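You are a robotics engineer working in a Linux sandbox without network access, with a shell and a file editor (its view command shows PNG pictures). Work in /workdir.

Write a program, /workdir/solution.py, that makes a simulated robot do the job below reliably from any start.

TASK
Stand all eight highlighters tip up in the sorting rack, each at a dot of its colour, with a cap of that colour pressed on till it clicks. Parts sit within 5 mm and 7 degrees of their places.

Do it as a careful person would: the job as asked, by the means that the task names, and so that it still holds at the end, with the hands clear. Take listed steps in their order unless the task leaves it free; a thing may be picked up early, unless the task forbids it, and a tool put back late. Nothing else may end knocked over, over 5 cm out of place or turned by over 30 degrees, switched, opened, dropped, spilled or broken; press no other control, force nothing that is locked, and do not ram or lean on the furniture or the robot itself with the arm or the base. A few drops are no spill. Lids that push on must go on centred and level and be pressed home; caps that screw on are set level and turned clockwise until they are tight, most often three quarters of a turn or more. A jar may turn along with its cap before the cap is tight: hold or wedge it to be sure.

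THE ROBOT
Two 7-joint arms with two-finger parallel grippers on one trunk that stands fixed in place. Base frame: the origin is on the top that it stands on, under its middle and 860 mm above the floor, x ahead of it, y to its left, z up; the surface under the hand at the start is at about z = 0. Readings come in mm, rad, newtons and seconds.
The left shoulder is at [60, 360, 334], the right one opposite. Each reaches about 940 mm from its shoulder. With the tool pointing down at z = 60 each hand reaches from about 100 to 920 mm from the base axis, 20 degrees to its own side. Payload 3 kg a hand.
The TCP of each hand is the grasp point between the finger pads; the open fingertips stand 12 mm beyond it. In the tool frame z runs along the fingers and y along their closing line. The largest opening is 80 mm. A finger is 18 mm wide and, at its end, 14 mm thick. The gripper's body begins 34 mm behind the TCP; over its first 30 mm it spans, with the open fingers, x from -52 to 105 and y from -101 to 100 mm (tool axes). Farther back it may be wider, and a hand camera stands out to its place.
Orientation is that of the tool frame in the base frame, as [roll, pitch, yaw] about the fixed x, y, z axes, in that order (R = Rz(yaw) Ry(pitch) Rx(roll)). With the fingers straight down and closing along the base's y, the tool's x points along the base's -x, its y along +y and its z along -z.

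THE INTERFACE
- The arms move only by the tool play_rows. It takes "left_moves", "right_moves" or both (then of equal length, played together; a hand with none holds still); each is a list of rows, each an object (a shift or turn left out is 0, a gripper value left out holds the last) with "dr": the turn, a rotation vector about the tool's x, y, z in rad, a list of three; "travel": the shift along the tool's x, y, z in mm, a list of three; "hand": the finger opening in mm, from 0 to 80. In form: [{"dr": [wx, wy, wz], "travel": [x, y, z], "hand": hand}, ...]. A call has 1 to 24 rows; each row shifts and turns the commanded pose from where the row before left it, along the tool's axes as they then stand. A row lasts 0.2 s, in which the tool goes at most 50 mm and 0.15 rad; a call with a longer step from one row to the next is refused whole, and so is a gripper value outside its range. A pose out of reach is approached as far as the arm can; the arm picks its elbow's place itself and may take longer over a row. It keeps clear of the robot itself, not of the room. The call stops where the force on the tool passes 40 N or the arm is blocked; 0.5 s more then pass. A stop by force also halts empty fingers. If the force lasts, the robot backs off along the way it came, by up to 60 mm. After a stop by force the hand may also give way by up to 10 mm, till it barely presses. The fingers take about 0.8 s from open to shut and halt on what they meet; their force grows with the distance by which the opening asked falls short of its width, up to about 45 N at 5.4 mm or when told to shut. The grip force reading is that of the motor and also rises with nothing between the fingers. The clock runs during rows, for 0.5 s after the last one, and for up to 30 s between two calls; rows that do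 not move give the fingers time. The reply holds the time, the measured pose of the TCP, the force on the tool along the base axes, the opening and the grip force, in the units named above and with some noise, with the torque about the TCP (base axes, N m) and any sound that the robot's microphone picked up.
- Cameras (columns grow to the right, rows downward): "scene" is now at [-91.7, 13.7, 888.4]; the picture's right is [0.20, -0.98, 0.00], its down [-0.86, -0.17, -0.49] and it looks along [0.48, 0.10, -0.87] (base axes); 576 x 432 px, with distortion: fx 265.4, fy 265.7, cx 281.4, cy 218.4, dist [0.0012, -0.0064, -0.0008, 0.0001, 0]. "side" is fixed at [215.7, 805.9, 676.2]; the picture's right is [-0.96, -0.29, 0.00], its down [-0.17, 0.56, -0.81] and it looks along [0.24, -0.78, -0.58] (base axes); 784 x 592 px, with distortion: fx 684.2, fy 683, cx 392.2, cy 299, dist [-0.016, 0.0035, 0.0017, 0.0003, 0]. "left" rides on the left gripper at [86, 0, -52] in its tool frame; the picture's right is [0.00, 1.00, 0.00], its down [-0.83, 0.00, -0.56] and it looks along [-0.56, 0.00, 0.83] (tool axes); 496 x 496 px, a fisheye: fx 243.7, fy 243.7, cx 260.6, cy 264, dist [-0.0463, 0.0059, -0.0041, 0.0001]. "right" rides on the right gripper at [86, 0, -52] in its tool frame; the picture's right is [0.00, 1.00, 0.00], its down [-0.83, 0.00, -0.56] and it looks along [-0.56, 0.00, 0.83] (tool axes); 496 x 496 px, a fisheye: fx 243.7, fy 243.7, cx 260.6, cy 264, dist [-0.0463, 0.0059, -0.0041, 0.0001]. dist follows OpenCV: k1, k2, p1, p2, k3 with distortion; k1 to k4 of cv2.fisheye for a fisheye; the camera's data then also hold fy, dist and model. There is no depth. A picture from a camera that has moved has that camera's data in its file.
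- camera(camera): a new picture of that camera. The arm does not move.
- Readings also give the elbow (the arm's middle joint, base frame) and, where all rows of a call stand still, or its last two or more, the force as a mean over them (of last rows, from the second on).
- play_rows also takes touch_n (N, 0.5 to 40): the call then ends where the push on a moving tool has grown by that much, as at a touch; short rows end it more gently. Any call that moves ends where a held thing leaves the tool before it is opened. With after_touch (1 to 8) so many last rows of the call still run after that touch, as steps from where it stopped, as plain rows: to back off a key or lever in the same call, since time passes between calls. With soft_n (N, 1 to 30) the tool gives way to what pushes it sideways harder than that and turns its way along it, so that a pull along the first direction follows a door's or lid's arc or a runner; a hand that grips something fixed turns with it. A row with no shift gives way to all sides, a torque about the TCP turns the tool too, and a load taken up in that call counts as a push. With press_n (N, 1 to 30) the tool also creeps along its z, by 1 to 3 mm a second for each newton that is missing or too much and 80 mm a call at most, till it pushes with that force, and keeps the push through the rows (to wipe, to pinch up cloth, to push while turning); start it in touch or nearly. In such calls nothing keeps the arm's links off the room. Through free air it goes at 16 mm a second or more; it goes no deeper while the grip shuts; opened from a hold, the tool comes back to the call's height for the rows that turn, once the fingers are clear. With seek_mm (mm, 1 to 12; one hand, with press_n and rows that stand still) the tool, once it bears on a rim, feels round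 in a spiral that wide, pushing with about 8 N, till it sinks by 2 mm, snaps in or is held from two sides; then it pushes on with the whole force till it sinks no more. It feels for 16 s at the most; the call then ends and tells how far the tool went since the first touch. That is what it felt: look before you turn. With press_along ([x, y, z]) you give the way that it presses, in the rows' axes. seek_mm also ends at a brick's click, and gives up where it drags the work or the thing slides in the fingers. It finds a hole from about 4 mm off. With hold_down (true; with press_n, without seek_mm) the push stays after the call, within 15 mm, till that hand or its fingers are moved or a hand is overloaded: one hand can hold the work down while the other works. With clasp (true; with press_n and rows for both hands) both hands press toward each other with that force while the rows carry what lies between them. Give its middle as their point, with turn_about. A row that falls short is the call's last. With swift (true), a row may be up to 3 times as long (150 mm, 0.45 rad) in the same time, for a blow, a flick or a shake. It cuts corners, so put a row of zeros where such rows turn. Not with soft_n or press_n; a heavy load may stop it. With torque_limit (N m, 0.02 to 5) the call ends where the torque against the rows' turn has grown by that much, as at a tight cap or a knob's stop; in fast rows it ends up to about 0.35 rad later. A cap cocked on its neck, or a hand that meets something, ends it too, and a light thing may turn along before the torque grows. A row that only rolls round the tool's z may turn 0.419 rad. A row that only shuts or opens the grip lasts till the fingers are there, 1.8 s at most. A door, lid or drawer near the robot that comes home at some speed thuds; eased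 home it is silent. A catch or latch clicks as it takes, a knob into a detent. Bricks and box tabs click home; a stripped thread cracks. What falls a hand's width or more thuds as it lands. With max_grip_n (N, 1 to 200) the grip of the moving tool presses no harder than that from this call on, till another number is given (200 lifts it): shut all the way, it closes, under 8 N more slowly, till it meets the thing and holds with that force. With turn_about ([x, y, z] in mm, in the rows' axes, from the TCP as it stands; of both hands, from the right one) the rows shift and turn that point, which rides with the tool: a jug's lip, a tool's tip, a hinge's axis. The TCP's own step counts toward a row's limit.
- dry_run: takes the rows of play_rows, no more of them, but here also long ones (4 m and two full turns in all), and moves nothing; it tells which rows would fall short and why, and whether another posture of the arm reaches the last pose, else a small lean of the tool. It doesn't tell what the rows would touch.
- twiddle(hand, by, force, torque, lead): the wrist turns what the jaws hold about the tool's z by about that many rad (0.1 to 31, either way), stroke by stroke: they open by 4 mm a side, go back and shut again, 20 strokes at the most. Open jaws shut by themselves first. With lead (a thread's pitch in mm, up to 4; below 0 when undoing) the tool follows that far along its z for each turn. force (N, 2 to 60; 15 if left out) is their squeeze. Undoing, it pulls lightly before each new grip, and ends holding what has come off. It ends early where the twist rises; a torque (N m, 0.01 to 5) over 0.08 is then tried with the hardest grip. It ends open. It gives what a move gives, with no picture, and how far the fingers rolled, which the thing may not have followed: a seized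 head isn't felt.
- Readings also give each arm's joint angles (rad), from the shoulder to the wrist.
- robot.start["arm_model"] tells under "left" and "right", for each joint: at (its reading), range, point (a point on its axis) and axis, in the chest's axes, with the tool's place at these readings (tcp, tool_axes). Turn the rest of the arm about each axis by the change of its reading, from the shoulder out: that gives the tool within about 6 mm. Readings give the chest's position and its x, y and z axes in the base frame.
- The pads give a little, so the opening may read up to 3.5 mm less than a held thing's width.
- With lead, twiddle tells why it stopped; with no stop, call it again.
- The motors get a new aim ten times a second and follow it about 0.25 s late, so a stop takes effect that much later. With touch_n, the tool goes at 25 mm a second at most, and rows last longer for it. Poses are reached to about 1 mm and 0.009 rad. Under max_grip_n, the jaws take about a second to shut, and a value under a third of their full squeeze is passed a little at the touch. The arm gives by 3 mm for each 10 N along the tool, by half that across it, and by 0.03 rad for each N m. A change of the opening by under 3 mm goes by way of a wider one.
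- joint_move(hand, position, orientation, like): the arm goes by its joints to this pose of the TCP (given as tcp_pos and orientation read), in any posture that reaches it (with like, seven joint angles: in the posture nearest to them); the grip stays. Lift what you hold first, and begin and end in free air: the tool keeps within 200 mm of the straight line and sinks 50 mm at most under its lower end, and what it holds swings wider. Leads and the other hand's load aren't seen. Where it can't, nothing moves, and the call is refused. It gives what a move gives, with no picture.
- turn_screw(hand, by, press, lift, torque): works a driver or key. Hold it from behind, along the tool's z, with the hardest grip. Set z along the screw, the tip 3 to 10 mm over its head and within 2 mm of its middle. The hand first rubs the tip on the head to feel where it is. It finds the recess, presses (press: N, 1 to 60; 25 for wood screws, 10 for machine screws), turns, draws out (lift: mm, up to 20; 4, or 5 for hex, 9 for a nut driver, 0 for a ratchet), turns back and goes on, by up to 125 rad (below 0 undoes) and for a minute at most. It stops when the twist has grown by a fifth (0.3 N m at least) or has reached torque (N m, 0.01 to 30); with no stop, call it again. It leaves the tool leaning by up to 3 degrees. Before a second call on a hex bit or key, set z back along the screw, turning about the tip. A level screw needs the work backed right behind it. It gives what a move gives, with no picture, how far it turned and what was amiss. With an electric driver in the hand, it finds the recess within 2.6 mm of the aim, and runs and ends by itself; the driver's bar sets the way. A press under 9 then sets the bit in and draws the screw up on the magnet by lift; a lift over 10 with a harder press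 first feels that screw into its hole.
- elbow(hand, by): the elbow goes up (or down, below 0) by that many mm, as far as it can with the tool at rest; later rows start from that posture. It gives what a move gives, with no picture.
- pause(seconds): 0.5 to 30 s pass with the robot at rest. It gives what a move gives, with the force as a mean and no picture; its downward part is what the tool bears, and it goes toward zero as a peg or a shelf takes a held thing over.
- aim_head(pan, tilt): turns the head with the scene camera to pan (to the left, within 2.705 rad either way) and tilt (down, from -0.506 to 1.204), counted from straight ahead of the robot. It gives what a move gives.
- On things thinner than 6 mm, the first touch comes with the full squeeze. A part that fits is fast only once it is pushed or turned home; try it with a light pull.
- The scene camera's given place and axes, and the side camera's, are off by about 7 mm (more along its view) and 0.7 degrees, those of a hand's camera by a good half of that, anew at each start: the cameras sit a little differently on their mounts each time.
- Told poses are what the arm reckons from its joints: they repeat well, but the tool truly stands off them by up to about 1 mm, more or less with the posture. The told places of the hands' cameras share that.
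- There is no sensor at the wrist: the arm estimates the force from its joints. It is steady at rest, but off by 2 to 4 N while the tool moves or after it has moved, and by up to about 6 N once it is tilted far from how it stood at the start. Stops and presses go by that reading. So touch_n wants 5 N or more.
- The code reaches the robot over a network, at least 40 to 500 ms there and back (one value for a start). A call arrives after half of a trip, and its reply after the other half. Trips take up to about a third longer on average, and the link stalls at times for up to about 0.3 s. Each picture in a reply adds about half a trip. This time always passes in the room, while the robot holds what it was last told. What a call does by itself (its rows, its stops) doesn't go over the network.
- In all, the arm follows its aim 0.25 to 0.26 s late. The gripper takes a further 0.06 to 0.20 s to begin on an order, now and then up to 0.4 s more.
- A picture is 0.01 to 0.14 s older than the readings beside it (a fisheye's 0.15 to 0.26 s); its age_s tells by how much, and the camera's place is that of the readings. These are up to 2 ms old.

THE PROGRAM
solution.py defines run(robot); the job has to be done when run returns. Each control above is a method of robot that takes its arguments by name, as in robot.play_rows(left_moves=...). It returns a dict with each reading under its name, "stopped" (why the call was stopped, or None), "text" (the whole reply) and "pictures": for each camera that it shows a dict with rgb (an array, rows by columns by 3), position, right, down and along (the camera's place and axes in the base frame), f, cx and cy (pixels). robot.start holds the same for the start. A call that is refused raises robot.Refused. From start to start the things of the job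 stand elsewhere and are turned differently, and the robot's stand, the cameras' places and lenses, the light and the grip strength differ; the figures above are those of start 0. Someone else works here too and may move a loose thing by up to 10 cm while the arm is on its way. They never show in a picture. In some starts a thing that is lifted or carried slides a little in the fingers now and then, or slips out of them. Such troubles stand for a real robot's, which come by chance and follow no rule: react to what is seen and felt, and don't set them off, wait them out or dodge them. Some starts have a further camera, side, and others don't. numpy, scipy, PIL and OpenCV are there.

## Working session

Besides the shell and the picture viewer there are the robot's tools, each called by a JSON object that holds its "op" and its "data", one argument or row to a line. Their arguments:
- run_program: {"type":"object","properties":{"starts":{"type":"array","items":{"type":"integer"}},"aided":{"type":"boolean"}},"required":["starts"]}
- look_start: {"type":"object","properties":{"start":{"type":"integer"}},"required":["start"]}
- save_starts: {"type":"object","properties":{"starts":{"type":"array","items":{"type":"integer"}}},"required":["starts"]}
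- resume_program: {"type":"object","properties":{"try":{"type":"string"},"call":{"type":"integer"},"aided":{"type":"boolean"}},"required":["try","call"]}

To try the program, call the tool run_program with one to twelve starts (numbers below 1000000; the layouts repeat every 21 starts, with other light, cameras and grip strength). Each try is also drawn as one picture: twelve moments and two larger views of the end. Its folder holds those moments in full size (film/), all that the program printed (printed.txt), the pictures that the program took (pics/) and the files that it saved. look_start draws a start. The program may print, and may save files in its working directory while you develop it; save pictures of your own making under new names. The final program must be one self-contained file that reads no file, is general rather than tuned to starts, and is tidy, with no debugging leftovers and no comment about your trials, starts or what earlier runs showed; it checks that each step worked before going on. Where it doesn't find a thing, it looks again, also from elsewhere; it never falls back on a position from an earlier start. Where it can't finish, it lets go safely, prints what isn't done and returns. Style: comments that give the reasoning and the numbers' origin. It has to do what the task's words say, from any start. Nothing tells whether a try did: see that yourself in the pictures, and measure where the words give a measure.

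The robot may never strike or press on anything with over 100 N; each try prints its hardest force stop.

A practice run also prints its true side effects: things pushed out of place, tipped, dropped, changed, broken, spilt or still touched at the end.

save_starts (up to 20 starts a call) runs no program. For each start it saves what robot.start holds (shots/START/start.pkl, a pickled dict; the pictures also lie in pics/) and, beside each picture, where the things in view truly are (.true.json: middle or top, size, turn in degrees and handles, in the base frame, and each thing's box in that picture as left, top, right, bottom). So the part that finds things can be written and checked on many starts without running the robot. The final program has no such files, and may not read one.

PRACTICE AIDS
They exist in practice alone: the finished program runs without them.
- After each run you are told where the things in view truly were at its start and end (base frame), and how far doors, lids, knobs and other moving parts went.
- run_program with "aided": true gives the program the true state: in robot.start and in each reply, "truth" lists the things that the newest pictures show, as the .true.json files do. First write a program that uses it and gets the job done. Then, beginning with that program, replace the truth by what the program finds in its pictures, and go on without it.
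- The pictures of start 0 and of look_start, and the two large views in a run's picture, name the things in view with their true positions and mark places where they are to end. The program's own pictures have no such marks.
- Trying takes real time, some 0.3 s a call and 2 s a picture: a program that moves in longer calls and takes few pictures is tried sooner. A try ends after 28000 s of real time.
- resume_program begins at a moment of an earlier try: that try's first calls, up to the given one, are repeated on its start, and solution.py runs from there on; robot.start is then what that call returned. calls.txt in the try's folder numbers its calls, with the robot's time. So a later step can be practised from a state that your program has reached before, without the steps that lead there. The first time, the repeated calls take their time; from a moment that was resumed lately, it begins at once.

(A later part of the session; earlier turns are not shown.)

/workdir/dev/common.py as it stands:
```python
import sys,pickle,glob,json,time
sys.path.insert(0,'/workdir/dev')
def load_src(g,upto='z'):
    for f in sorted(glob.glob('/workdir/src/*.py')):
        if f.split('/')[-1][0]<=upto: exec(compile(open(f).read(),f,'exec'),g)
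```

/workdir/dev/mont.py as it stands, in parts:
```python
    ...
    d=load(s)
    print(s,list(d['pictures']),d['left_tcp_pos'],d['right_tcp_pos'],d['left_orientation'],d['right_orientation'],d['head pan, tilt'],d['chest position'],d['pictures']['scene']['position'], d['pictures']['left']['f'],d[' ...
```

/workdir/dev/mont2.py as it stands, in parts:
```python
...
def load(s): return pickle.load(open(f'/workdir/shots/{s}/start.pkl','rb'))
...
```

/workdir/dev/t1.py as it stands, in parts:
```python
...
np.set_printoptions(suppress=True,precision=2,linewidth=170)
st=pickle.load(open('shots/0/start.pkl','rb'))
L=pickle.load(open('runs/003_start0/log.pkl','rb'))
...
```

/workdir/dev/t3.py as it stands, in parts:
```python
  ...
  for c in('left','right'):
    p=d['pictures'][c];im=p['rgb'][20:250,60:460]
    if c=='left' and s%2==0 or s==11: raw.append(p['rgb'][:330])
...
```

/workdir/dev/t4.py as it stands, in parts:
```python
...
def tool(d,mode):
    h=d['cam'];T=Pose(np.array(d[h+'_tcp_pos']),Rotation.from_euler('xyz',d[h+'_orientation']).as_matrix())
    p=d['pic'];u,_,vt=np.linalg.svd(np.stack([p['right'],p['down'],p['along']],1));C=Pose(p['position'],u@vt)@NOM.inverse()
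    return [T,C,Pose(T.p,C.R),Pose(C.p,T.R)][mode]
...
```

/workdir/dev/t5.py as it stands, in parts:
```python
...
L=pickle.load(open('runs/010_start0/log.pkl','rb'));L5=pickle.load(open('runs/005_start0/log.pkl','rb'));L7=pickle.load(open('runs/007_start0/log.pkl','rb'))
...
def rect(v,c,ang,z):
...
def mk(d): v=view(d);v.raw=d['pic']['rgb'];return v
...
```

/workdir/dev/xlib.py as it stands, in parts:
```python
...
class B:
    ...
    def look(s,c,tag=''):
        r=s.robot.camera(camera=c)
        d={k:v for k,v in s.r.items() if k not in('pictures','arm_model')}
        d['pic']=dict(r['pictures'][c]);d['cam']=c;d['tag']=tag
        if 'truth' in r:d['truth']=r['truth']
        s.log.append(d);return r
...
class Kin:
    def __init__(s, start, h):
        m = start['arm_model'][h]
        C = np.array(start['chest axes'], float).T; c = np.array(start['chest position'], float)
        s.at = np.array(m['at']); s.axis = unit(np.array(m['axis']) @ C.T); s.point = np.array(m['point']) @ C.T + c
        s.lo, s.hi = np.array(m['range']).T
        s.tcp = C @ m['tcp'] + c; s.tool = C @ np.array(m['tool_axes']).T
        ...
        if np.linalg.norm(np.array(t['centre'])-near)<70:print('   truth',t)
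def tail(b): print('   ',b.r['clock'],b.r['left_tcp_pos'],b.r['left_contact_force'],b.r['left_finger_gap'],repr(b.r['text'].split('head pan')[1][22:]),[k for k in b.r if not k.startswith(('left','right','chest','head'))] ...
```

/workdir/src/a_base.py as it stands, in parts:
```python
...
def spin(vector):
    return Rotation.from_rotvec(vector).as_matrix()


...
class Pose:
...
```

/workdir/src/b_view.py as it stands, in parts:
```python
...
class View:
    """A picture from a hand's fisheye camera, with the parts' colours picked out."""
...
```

View /workdir/view/a.png

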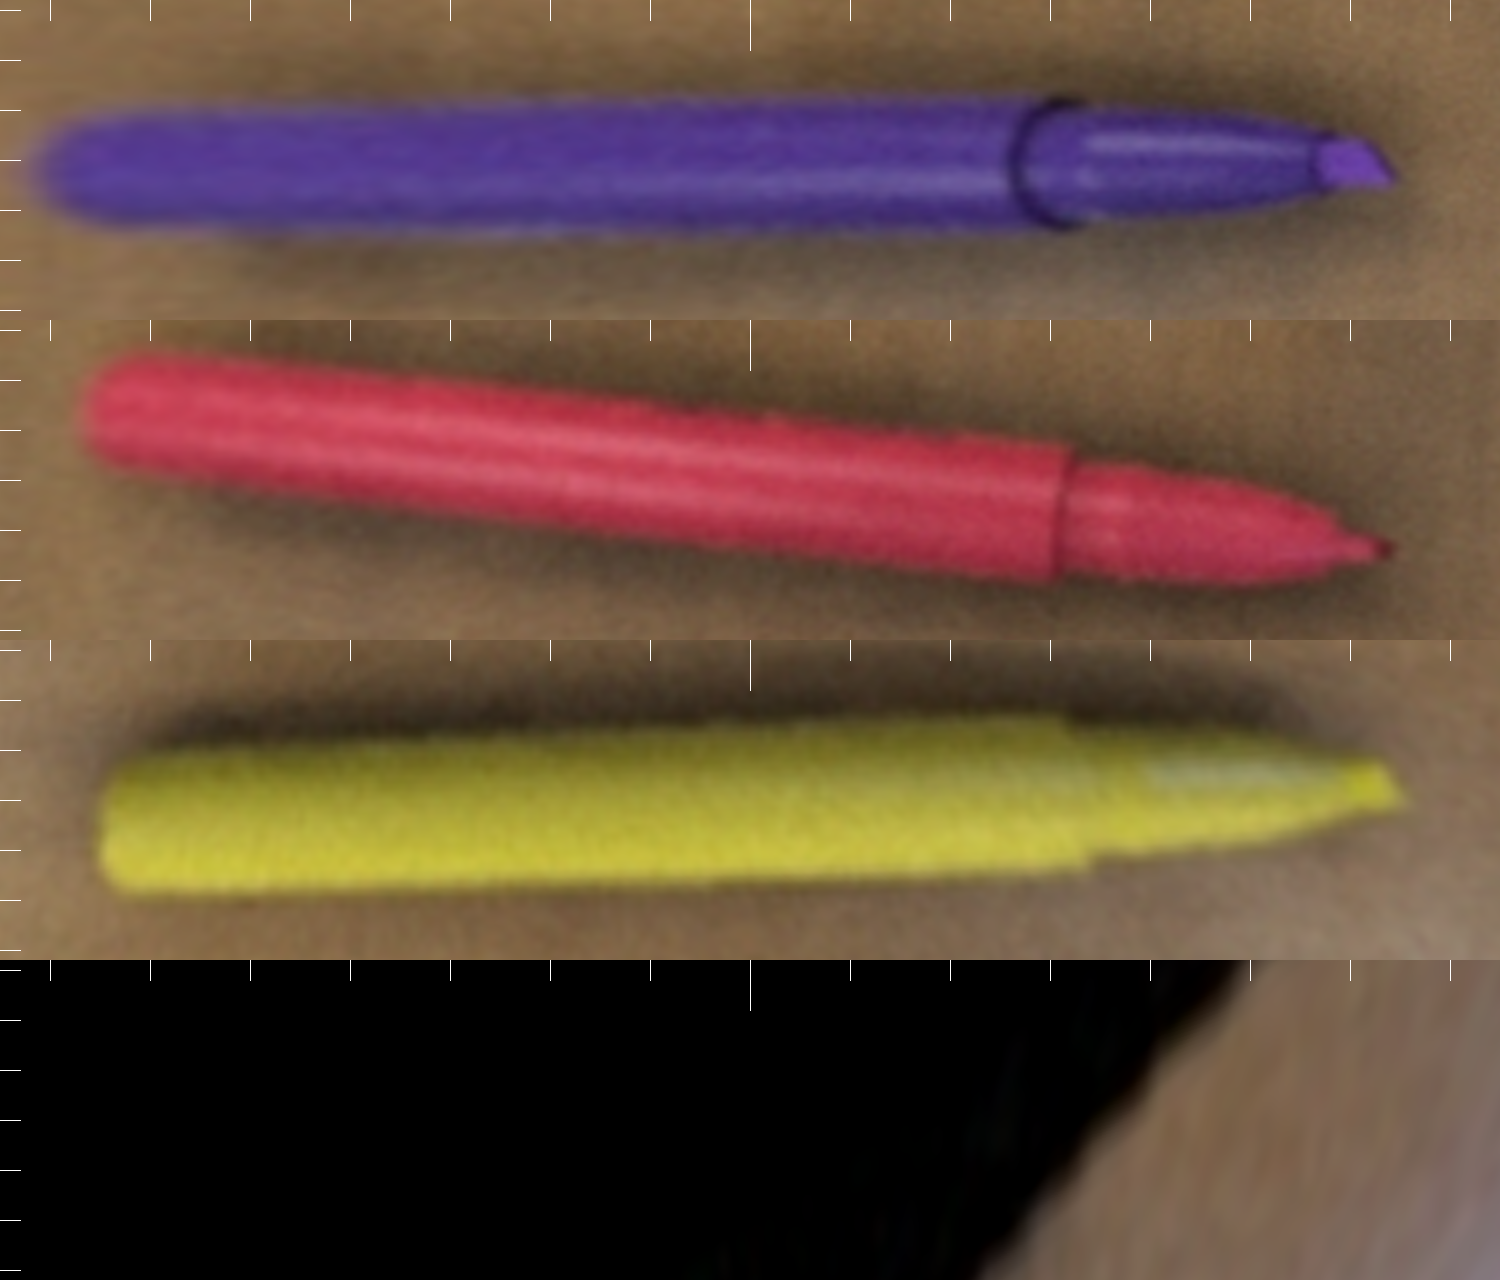

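View /workdir/view/b.png

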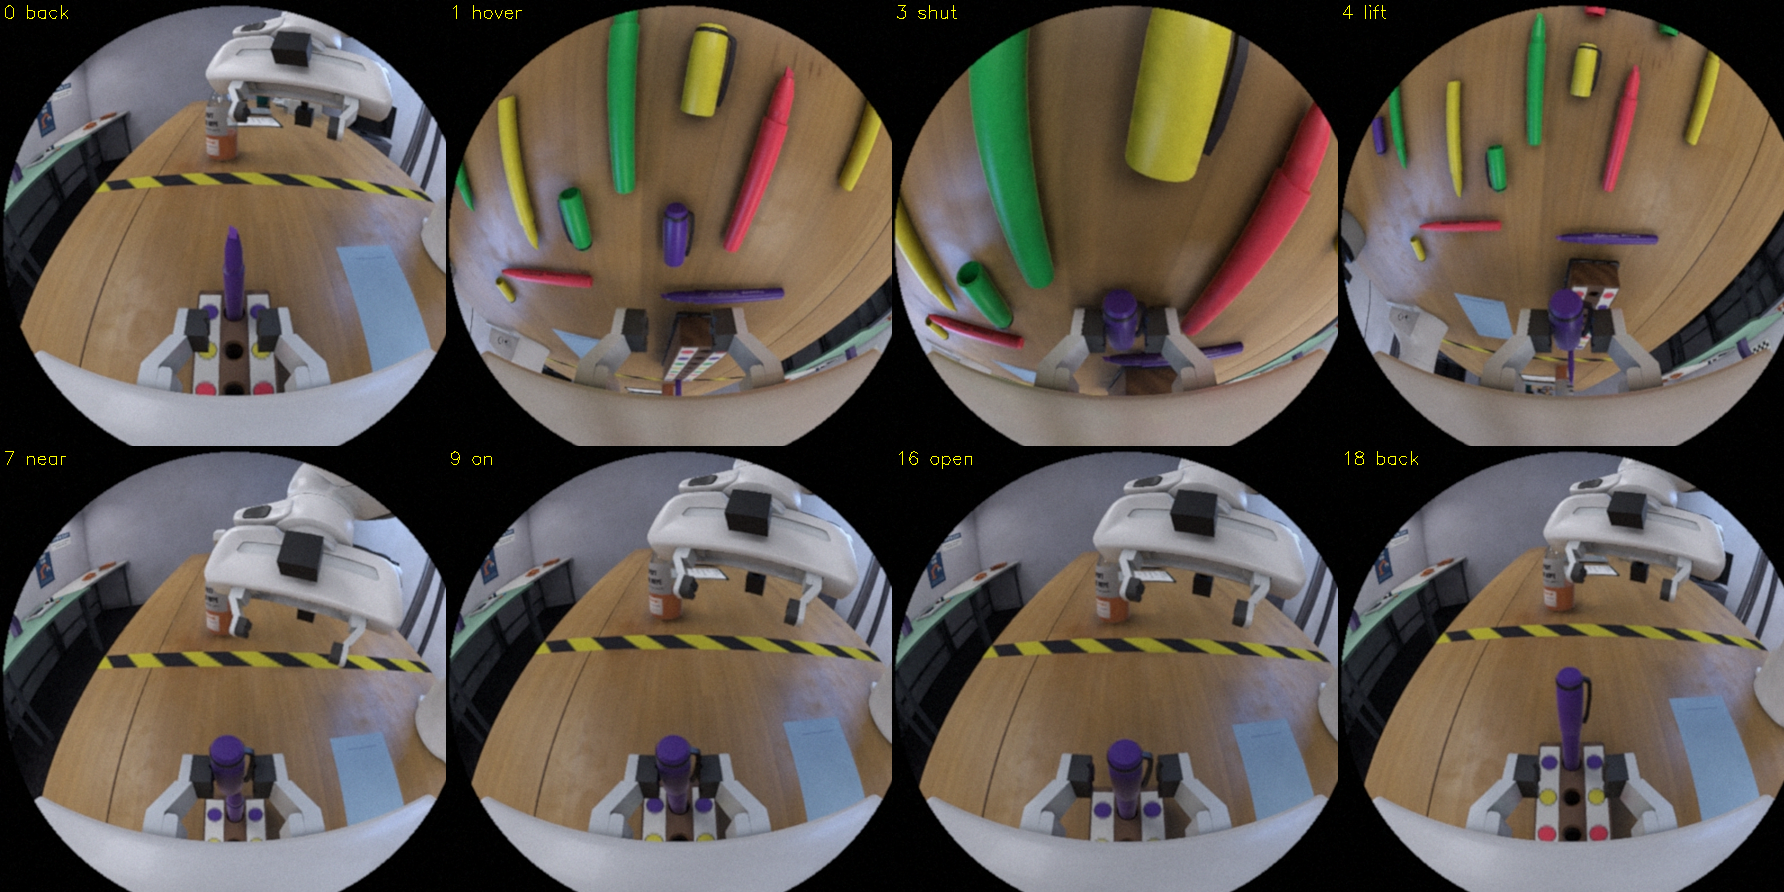

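```bash
cd /workdir; cat >> dev/t5.py <<'E'
def r2(d,c,ang,z=8):
    return rect(mk(d),c,ang,z)[:,380:1120]
ims=[r2(L[9],(430,300),np.pi/2),r2(L[9],(492,301),np.pi/2),r2(L[7],(430,220),np.pi/2),r2(L7[1],(430,220),np.pi/2),r2(L7[1],(430,114),np.pi/2),r2(L[8],(199,169),-np.pi/2),r2(L[8],(235,292),np.pi),r2(L[7],(356,117),-np.pi/2)]
cv2.imwrite('view/a.png',np.vstack([np.hstack(ims[i:i+2]) for i in range(0,8,2)])[...,::-1])
E
python dev/t5.py >/dev/null
```

```text
(no output)
```

View /workdir/view/a.png

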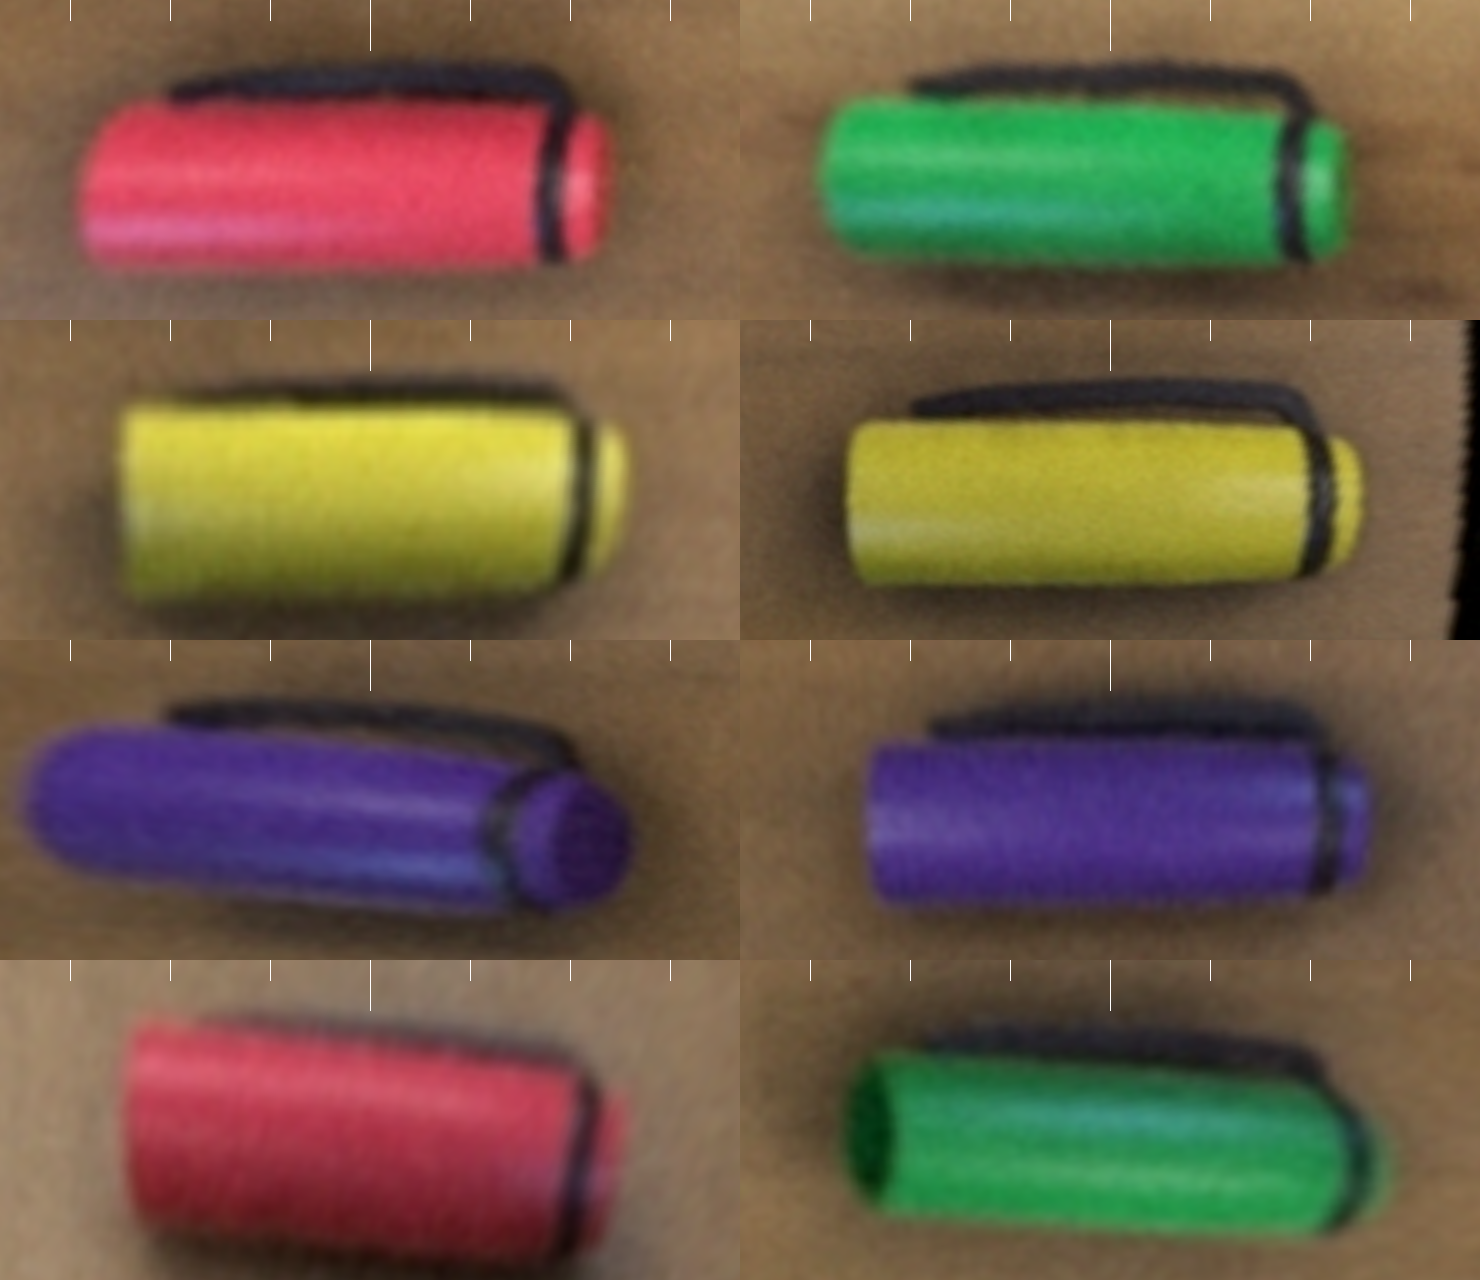

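```bash
cd /workdir; cat > dev/t6.py <<'E'
from common import *
import numpy as np, cv2
np.set_printoptions(suppress=True,precision=2,linewidth=170)
s=pickle.load(open('shots/0/start.pkl','rb'))
print(s.keys());print(s['arm_model']['left'])
def truth(n):
    T=json.load(open(f'shots/{n}/pics/000_scene.true.json'));return T if isinstance(T,list) else T['things']
tiles=[]
for n in range(21):
    s=pickle.load(open(f'shots/{n}/start.pkl','rb'));T=truth(n)
    print(n,len(T),s['left_tcp_pos'],s['right_tcp_pos'],s['chest position'],list(s['pictures']),np.array(s['pictures']['scene']['position']).round(0),s['head pan, tilt'])
    im=np.full((360,300,3),255,'u1');P=lambda x,y:(int((x+100)*.4),int((600-y)*.4))
    for c,r in(((60,360),80),((60,-360),80),((0,0),55)):cv2.circle(im,P(*c),int(r*.4),(0,0,0),1)
    if len(T)==16:
      for i,t in enumerate(T):
        a=np.radians(t['yaw']-(0 if i in(0,2,4) else 90));d=np.array([np.cos(a),np.sin(a)])*(64 if i<8 else 24);c=np.array(t['centre'][:2])
        col=[(160,0,128),(0,190,220),(0,0,255),(0,160,0),(0,190,220),(0,160,0),(160,0,128),(0,0,255)][i%8]
        cv2.arrowedLine(im,P(*(c-d)),P(*(c+d)),col,2,tipLength=.15 if i<8 else .4)
    cv2.putText(im,str(n),(3,18),0,.6,(0,0,0),1);cv2.rectangle(im,(0,0),(299,359),(0,0,0));tiles.append(im)
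cv2.imwrite('view/a.png',np.vstack([np.hstack(tiles[i:i+7]) for i in range(0,21,7)]))
E
python dev/t6.py
```

```text
dict_keys(['stopped', 'text', 'clock', 'left_tcp_pos', 'left_orientation', 'left_contact_force', 'left_ft_torque', 'left_finger_gap', 'left_grasp_force', 'left_joint angles', 'left_elbow', 'right_tcp_pos', 'right_orientation', 'right_contact_force', 'right_ft_torque', 'right_finger_gap', 'right_grasp_force', 'right_joint angles', 'right_elbow', 'chest position', 'chest axes', 'head pan, tilt', 'pictures', 'arm_model'])
{'at': [-0.03421, -0.11222, 0.01466, 2.19528, 0.00262, 1.05837, -0.02077], 'range': [[-2.86234, 2.86234], [-1.72788, 1.72788], [-2.86234, 2.86234], [0.10472, 3.03687], [-2.86234, 2.86234], [-0.57596, 3.12414], [-3.64774, 2.07694]], 'point': [[60.0, 360.0, 0.0], [60.0, 360.0, 0.0], [24.6, 358.8, 314.0], [106.6, 360.4, 323.3], [481.6, 367.9, 207.0], [481.6, 367.9, 207.0], [569.6, 369.7, 100.0]], 'axis': [[0.0, 0.0, -1.0], [-0.0342, 0.9994, 0.0], [0.112, 0.0038, -0.9937], [-0.0196, 0.9998, 0.0016], [-0.8715, -0.0179, 0.4902], [-0.0208, 0.9998, -0.0006], [-0.0001, 0.0006, 1.0]], 'slides': [False, False, False, False, False, False, False], 'tcp': [569.6, 369.6, 0.0], 'tool_axes': [[-1.0, 0.0, -0.0001], [0.0, 1.0, -0.0006], [0.0001, -0.0006, -1.0]]}
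0 16 [569.6, 369.5, 334.0] [586.3, -184.4, 302.8] [-0.1, -0.1, 334.0] ['scene', 'right', 'left', 'side'] [-92.  14. 888.] [0.197, 1.063]
1 16 [431.7, 325.4, 330.4] [647.4, 15.3, 275.0] [0.0, 0.1, 334.1] ['scene', 'right', 'left', 'side'] [-93.  13. 887.] [0.199, 1.079]
2 16 [499.5, 449.0, 291.0] [535.0, -91.7, 343.7] [-0.0, 0.0, 334.0] ['scene', 'right', 'left', 'side'] [-94.  16. 887.] [0.241, 1.086]
3 16 [469.2, 314.5, 357.1] [558.0, -125.5, 311.7] [0.0, -0.1, 333.9] ['scene', 'right', 'left', 'side'] [-91.   6. 888.] [0.086, 1.072]
4 16 [624.7, 281.9, 259.7] [558.1, -257.3, 276.4] [-0.1, 0.0, 333.9] ['scene', 'right', 'left', 'side'] [-94.  -3. 885.] [-0.045, 1.107]
5 16 [520.9, 424.2, 254.0] [485.0, -15.4, 281.2] [-0.1, -0.2, 334.0] ['scene', 'right', 'left', 'side'] [-96.  18. 886.] [0.281, 1.096]
6 16 [529.2, 428.3, 274.6] [485.3, 2.6, 289.3] [0.0, -0.0, 334.0] ['scene', 'right', 'left', 'side'] [-96.  15. 883.] [0.23, 1.126]
7 16 [524.6, 346.5, 309.2] [550.8, -153.1, 268.0] [0.0, -0.0, 334.2] ['scene', 'right', 'left', 'side'] [-96.  18. 885.] [0.283, 1.108]
8 16 [481.4, 352.2, 331.1] [519.6, 0.3, 291.8] [0.1, -0.0, 334.1] ['scene', 'right', 'left', 'side'] [-93.   7. 887.] [0.106, 1.087]
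9 16 [486.8, 348.7, 342.1] [554.7, -78.4, 320.1] [-0.0, -0.1, 334.1] ['scene', 'right', 'left', 'side'] [-96.  19. 886.] [0.286, 1.103]
10 16 [404.8, 492.5, 362.9] [484.2, 20.6, 358.9] [0.1, 0.1, 333.8] ['scene', 'right', 'left', 'side'] [-100.   26.  884.] [0.41, 1.126]
11 16 [589.7, 204.3, 317.6] [627.6, -297.7, 278.7] [0.0, 0.0, 333.9] ['scene', 'right', 'left', 'side'] [-96.   0. 884.] [0.003, 1.131]
12 16 [466.7, 307.7, 295.2] [666.5, -159.7, 349.1] [-0.0, 0.1, 334.0] ['scene', 'right', 'left', 'side'] [-92.   0. 887.] [0.007, 1.077]
13 16 [370.3, 359.0, 262.5] [483.9, 35.9, 303.8] [-0.0, 0.0, 334.1] ['scene', 'right', 'left', 'side'] [-96.  15. 885.] [0.227, 1.117]
14 16 [491.8, 457.5, 272.8] [614.9, -79.6, 301.3] [-0.1, -0.0, 334.0] ['scene', 'right', 'left', 'side'] [-94.  15. 887.] [0.227, 1.08]
15 16 [510.8, 344.7, 277.8] [558.6, -120.7, 261.7] [-0.1, -0.1, 334.0] ['scene', 'right', 'left', 'side'] [-92.  17. 888.] [0.248, 1.061]
16 16 [458.7, 306.0, 316.9] [614.4, -118.8, 316.2] [-0.1, -0.0, 333.9] ['scene', 'right', 'left', 'side'] [-94.  17. 887.] [0.25, 1.087]
17 16 [528.3, 382.0, 291.0] [648.0, -176.0, 303.8] [-0.0, -0.0, 333.9] ['scene', 'right', 'left', 'side'] [-82.  -9. 898.] [-0.119, 0.939]
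18 16 [474.6, 304.8, 360.8] [649.4, -135.8, 345.3] [-0.0, 0.2, 334.0] ['scene', 'right', 'left', 'side'] [-85. -12. 895.] [-0.152, 0.969]
19 16 [497.8, 471.5, 296.9] [627.1, 5.6, 360.1] [0.2, -0.0, 333.9] ['scene', 'right', 'left', 'side'] [-94.   2. 885.] [0.03, 1.108]
20 16 [496.6, 452.5, 265.8] [655.4, -16.9, 256.6] [0.0, 0.0, 334.0] ['scene', 'right', 'left', 'side'] [-97.  24. 886.] [0.372, 1.093]
```

View /workdir/view/a.png

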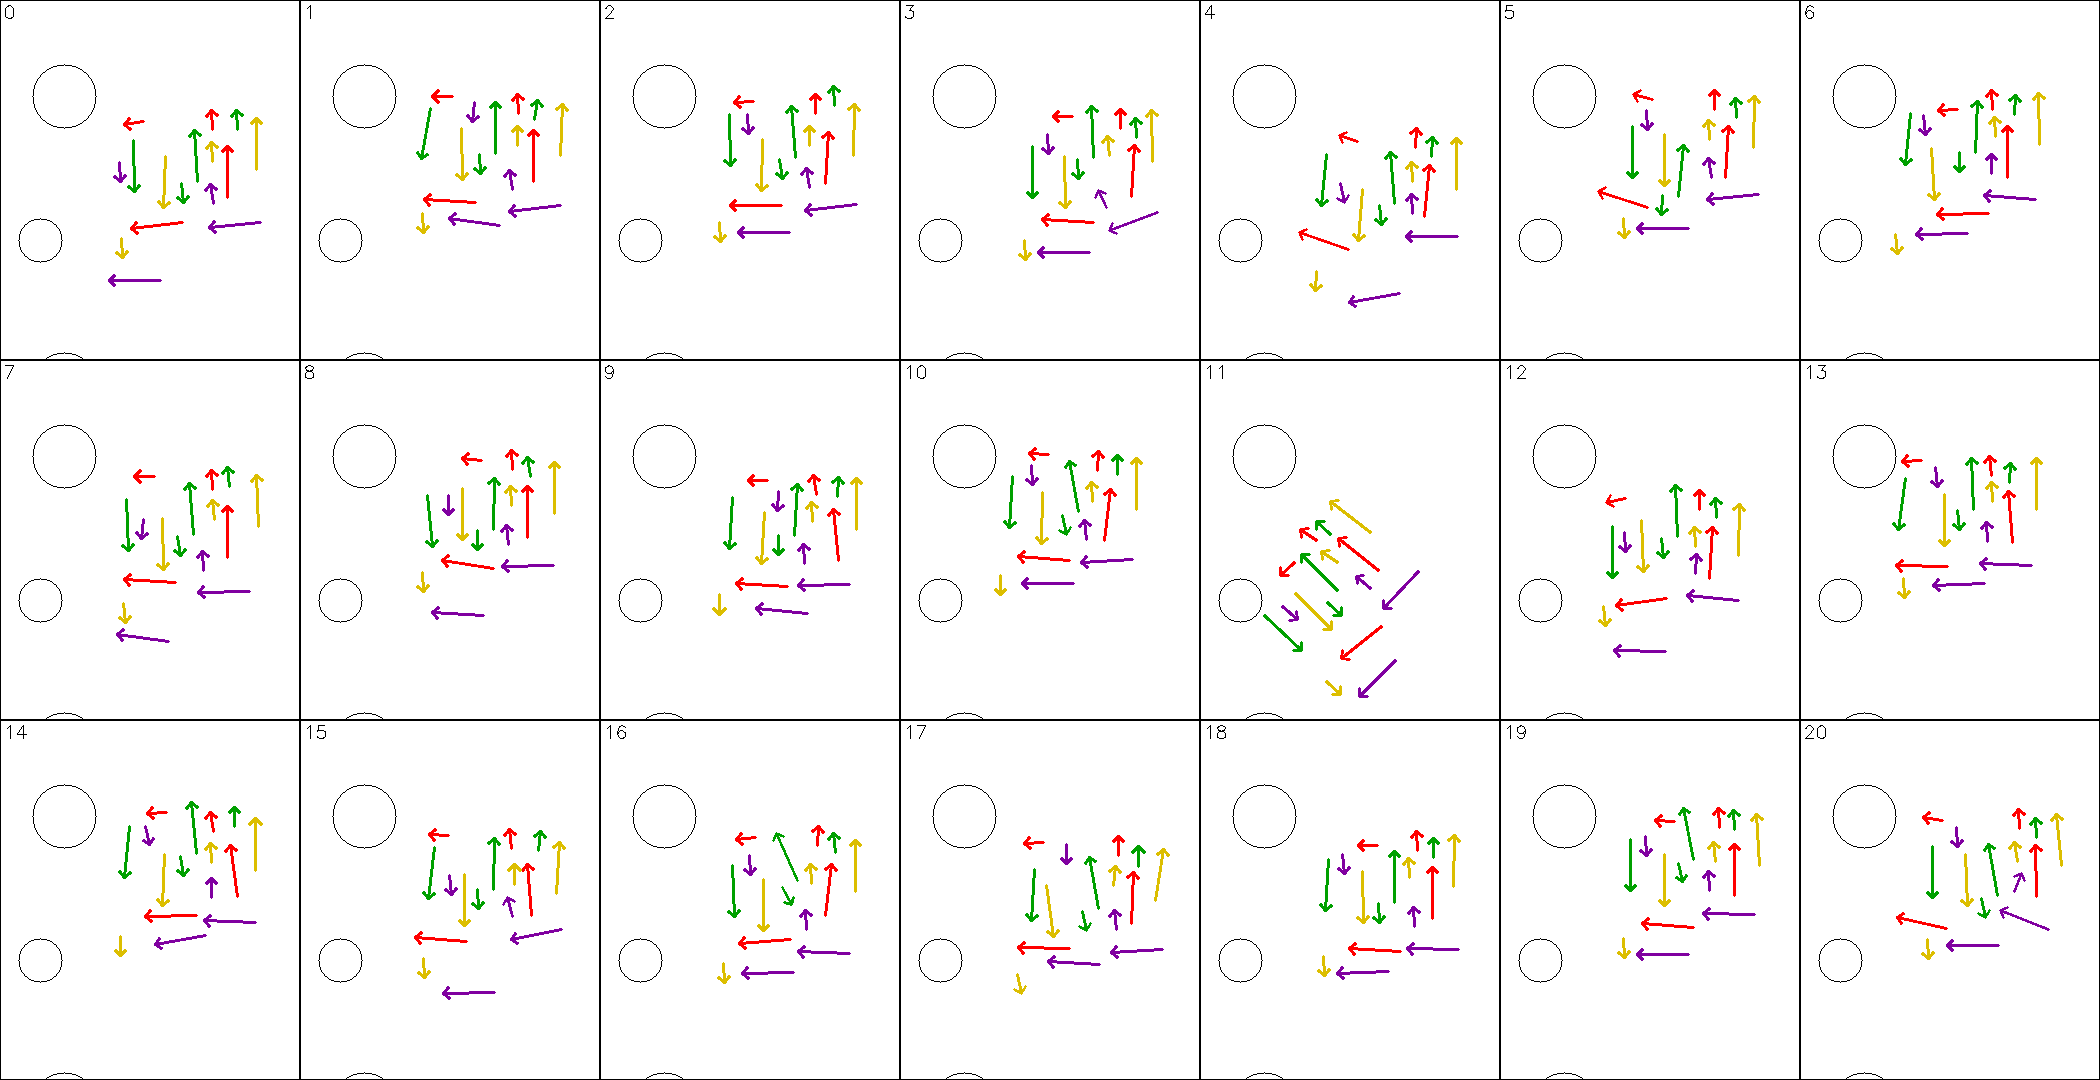

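```bash
cd /workdir; cat > dev/t7.py <<'E'
from common import *
load_src(globals(),'b')
x=pickle.load(open('dev/cal0.pkl','rb'))
NOM=Pose(CAMERA_PLACE,CAMERA_AXES);M=NOM@Pose(x[9:12],spin(x[6:9]))
def view(d):
    h=d['cam'];T=Pose(np.array(d[h+'_tcp_pos']),Rotation.from_euler('xyz',d[h+'_orientation']).as_matrix())
    return View(d['pic'],T,M,d[h+'_finger_gap'])
L5=pickle.load(open('runs/005_start0/log.pkl','rb'));L7=pickle.load(open('runs/007_start0/log.pkl','rb'))
cols=[]
for d in (L5[4],L5[5],L5[8],L7[0],L7[4],L7[5],L7[7]):
    v=view(d);sl=np.s_[240:440,215:300]
    g=lambda a:cv2.cvtColor(np.clip(a,0,255).astype('u1'),cv2.COLOR_GRAY2RGB)
    ims=[d['pic']['rgb'][sl],g(60+v.tint[sl]*4),g(60+(v.tint/(v.light+40))[sl]*900)]
    cols.append(np.vstack([cv2.resize(i,None,fx=2.6,fy=2.6,interpolation=cv2.INTER_CUBIC) for i in ims]))
cv2.imwrite('view/a.png',np.hstack(cols)[...,::-1])
E
python dev/t7.py
```

```text
(no output)
```

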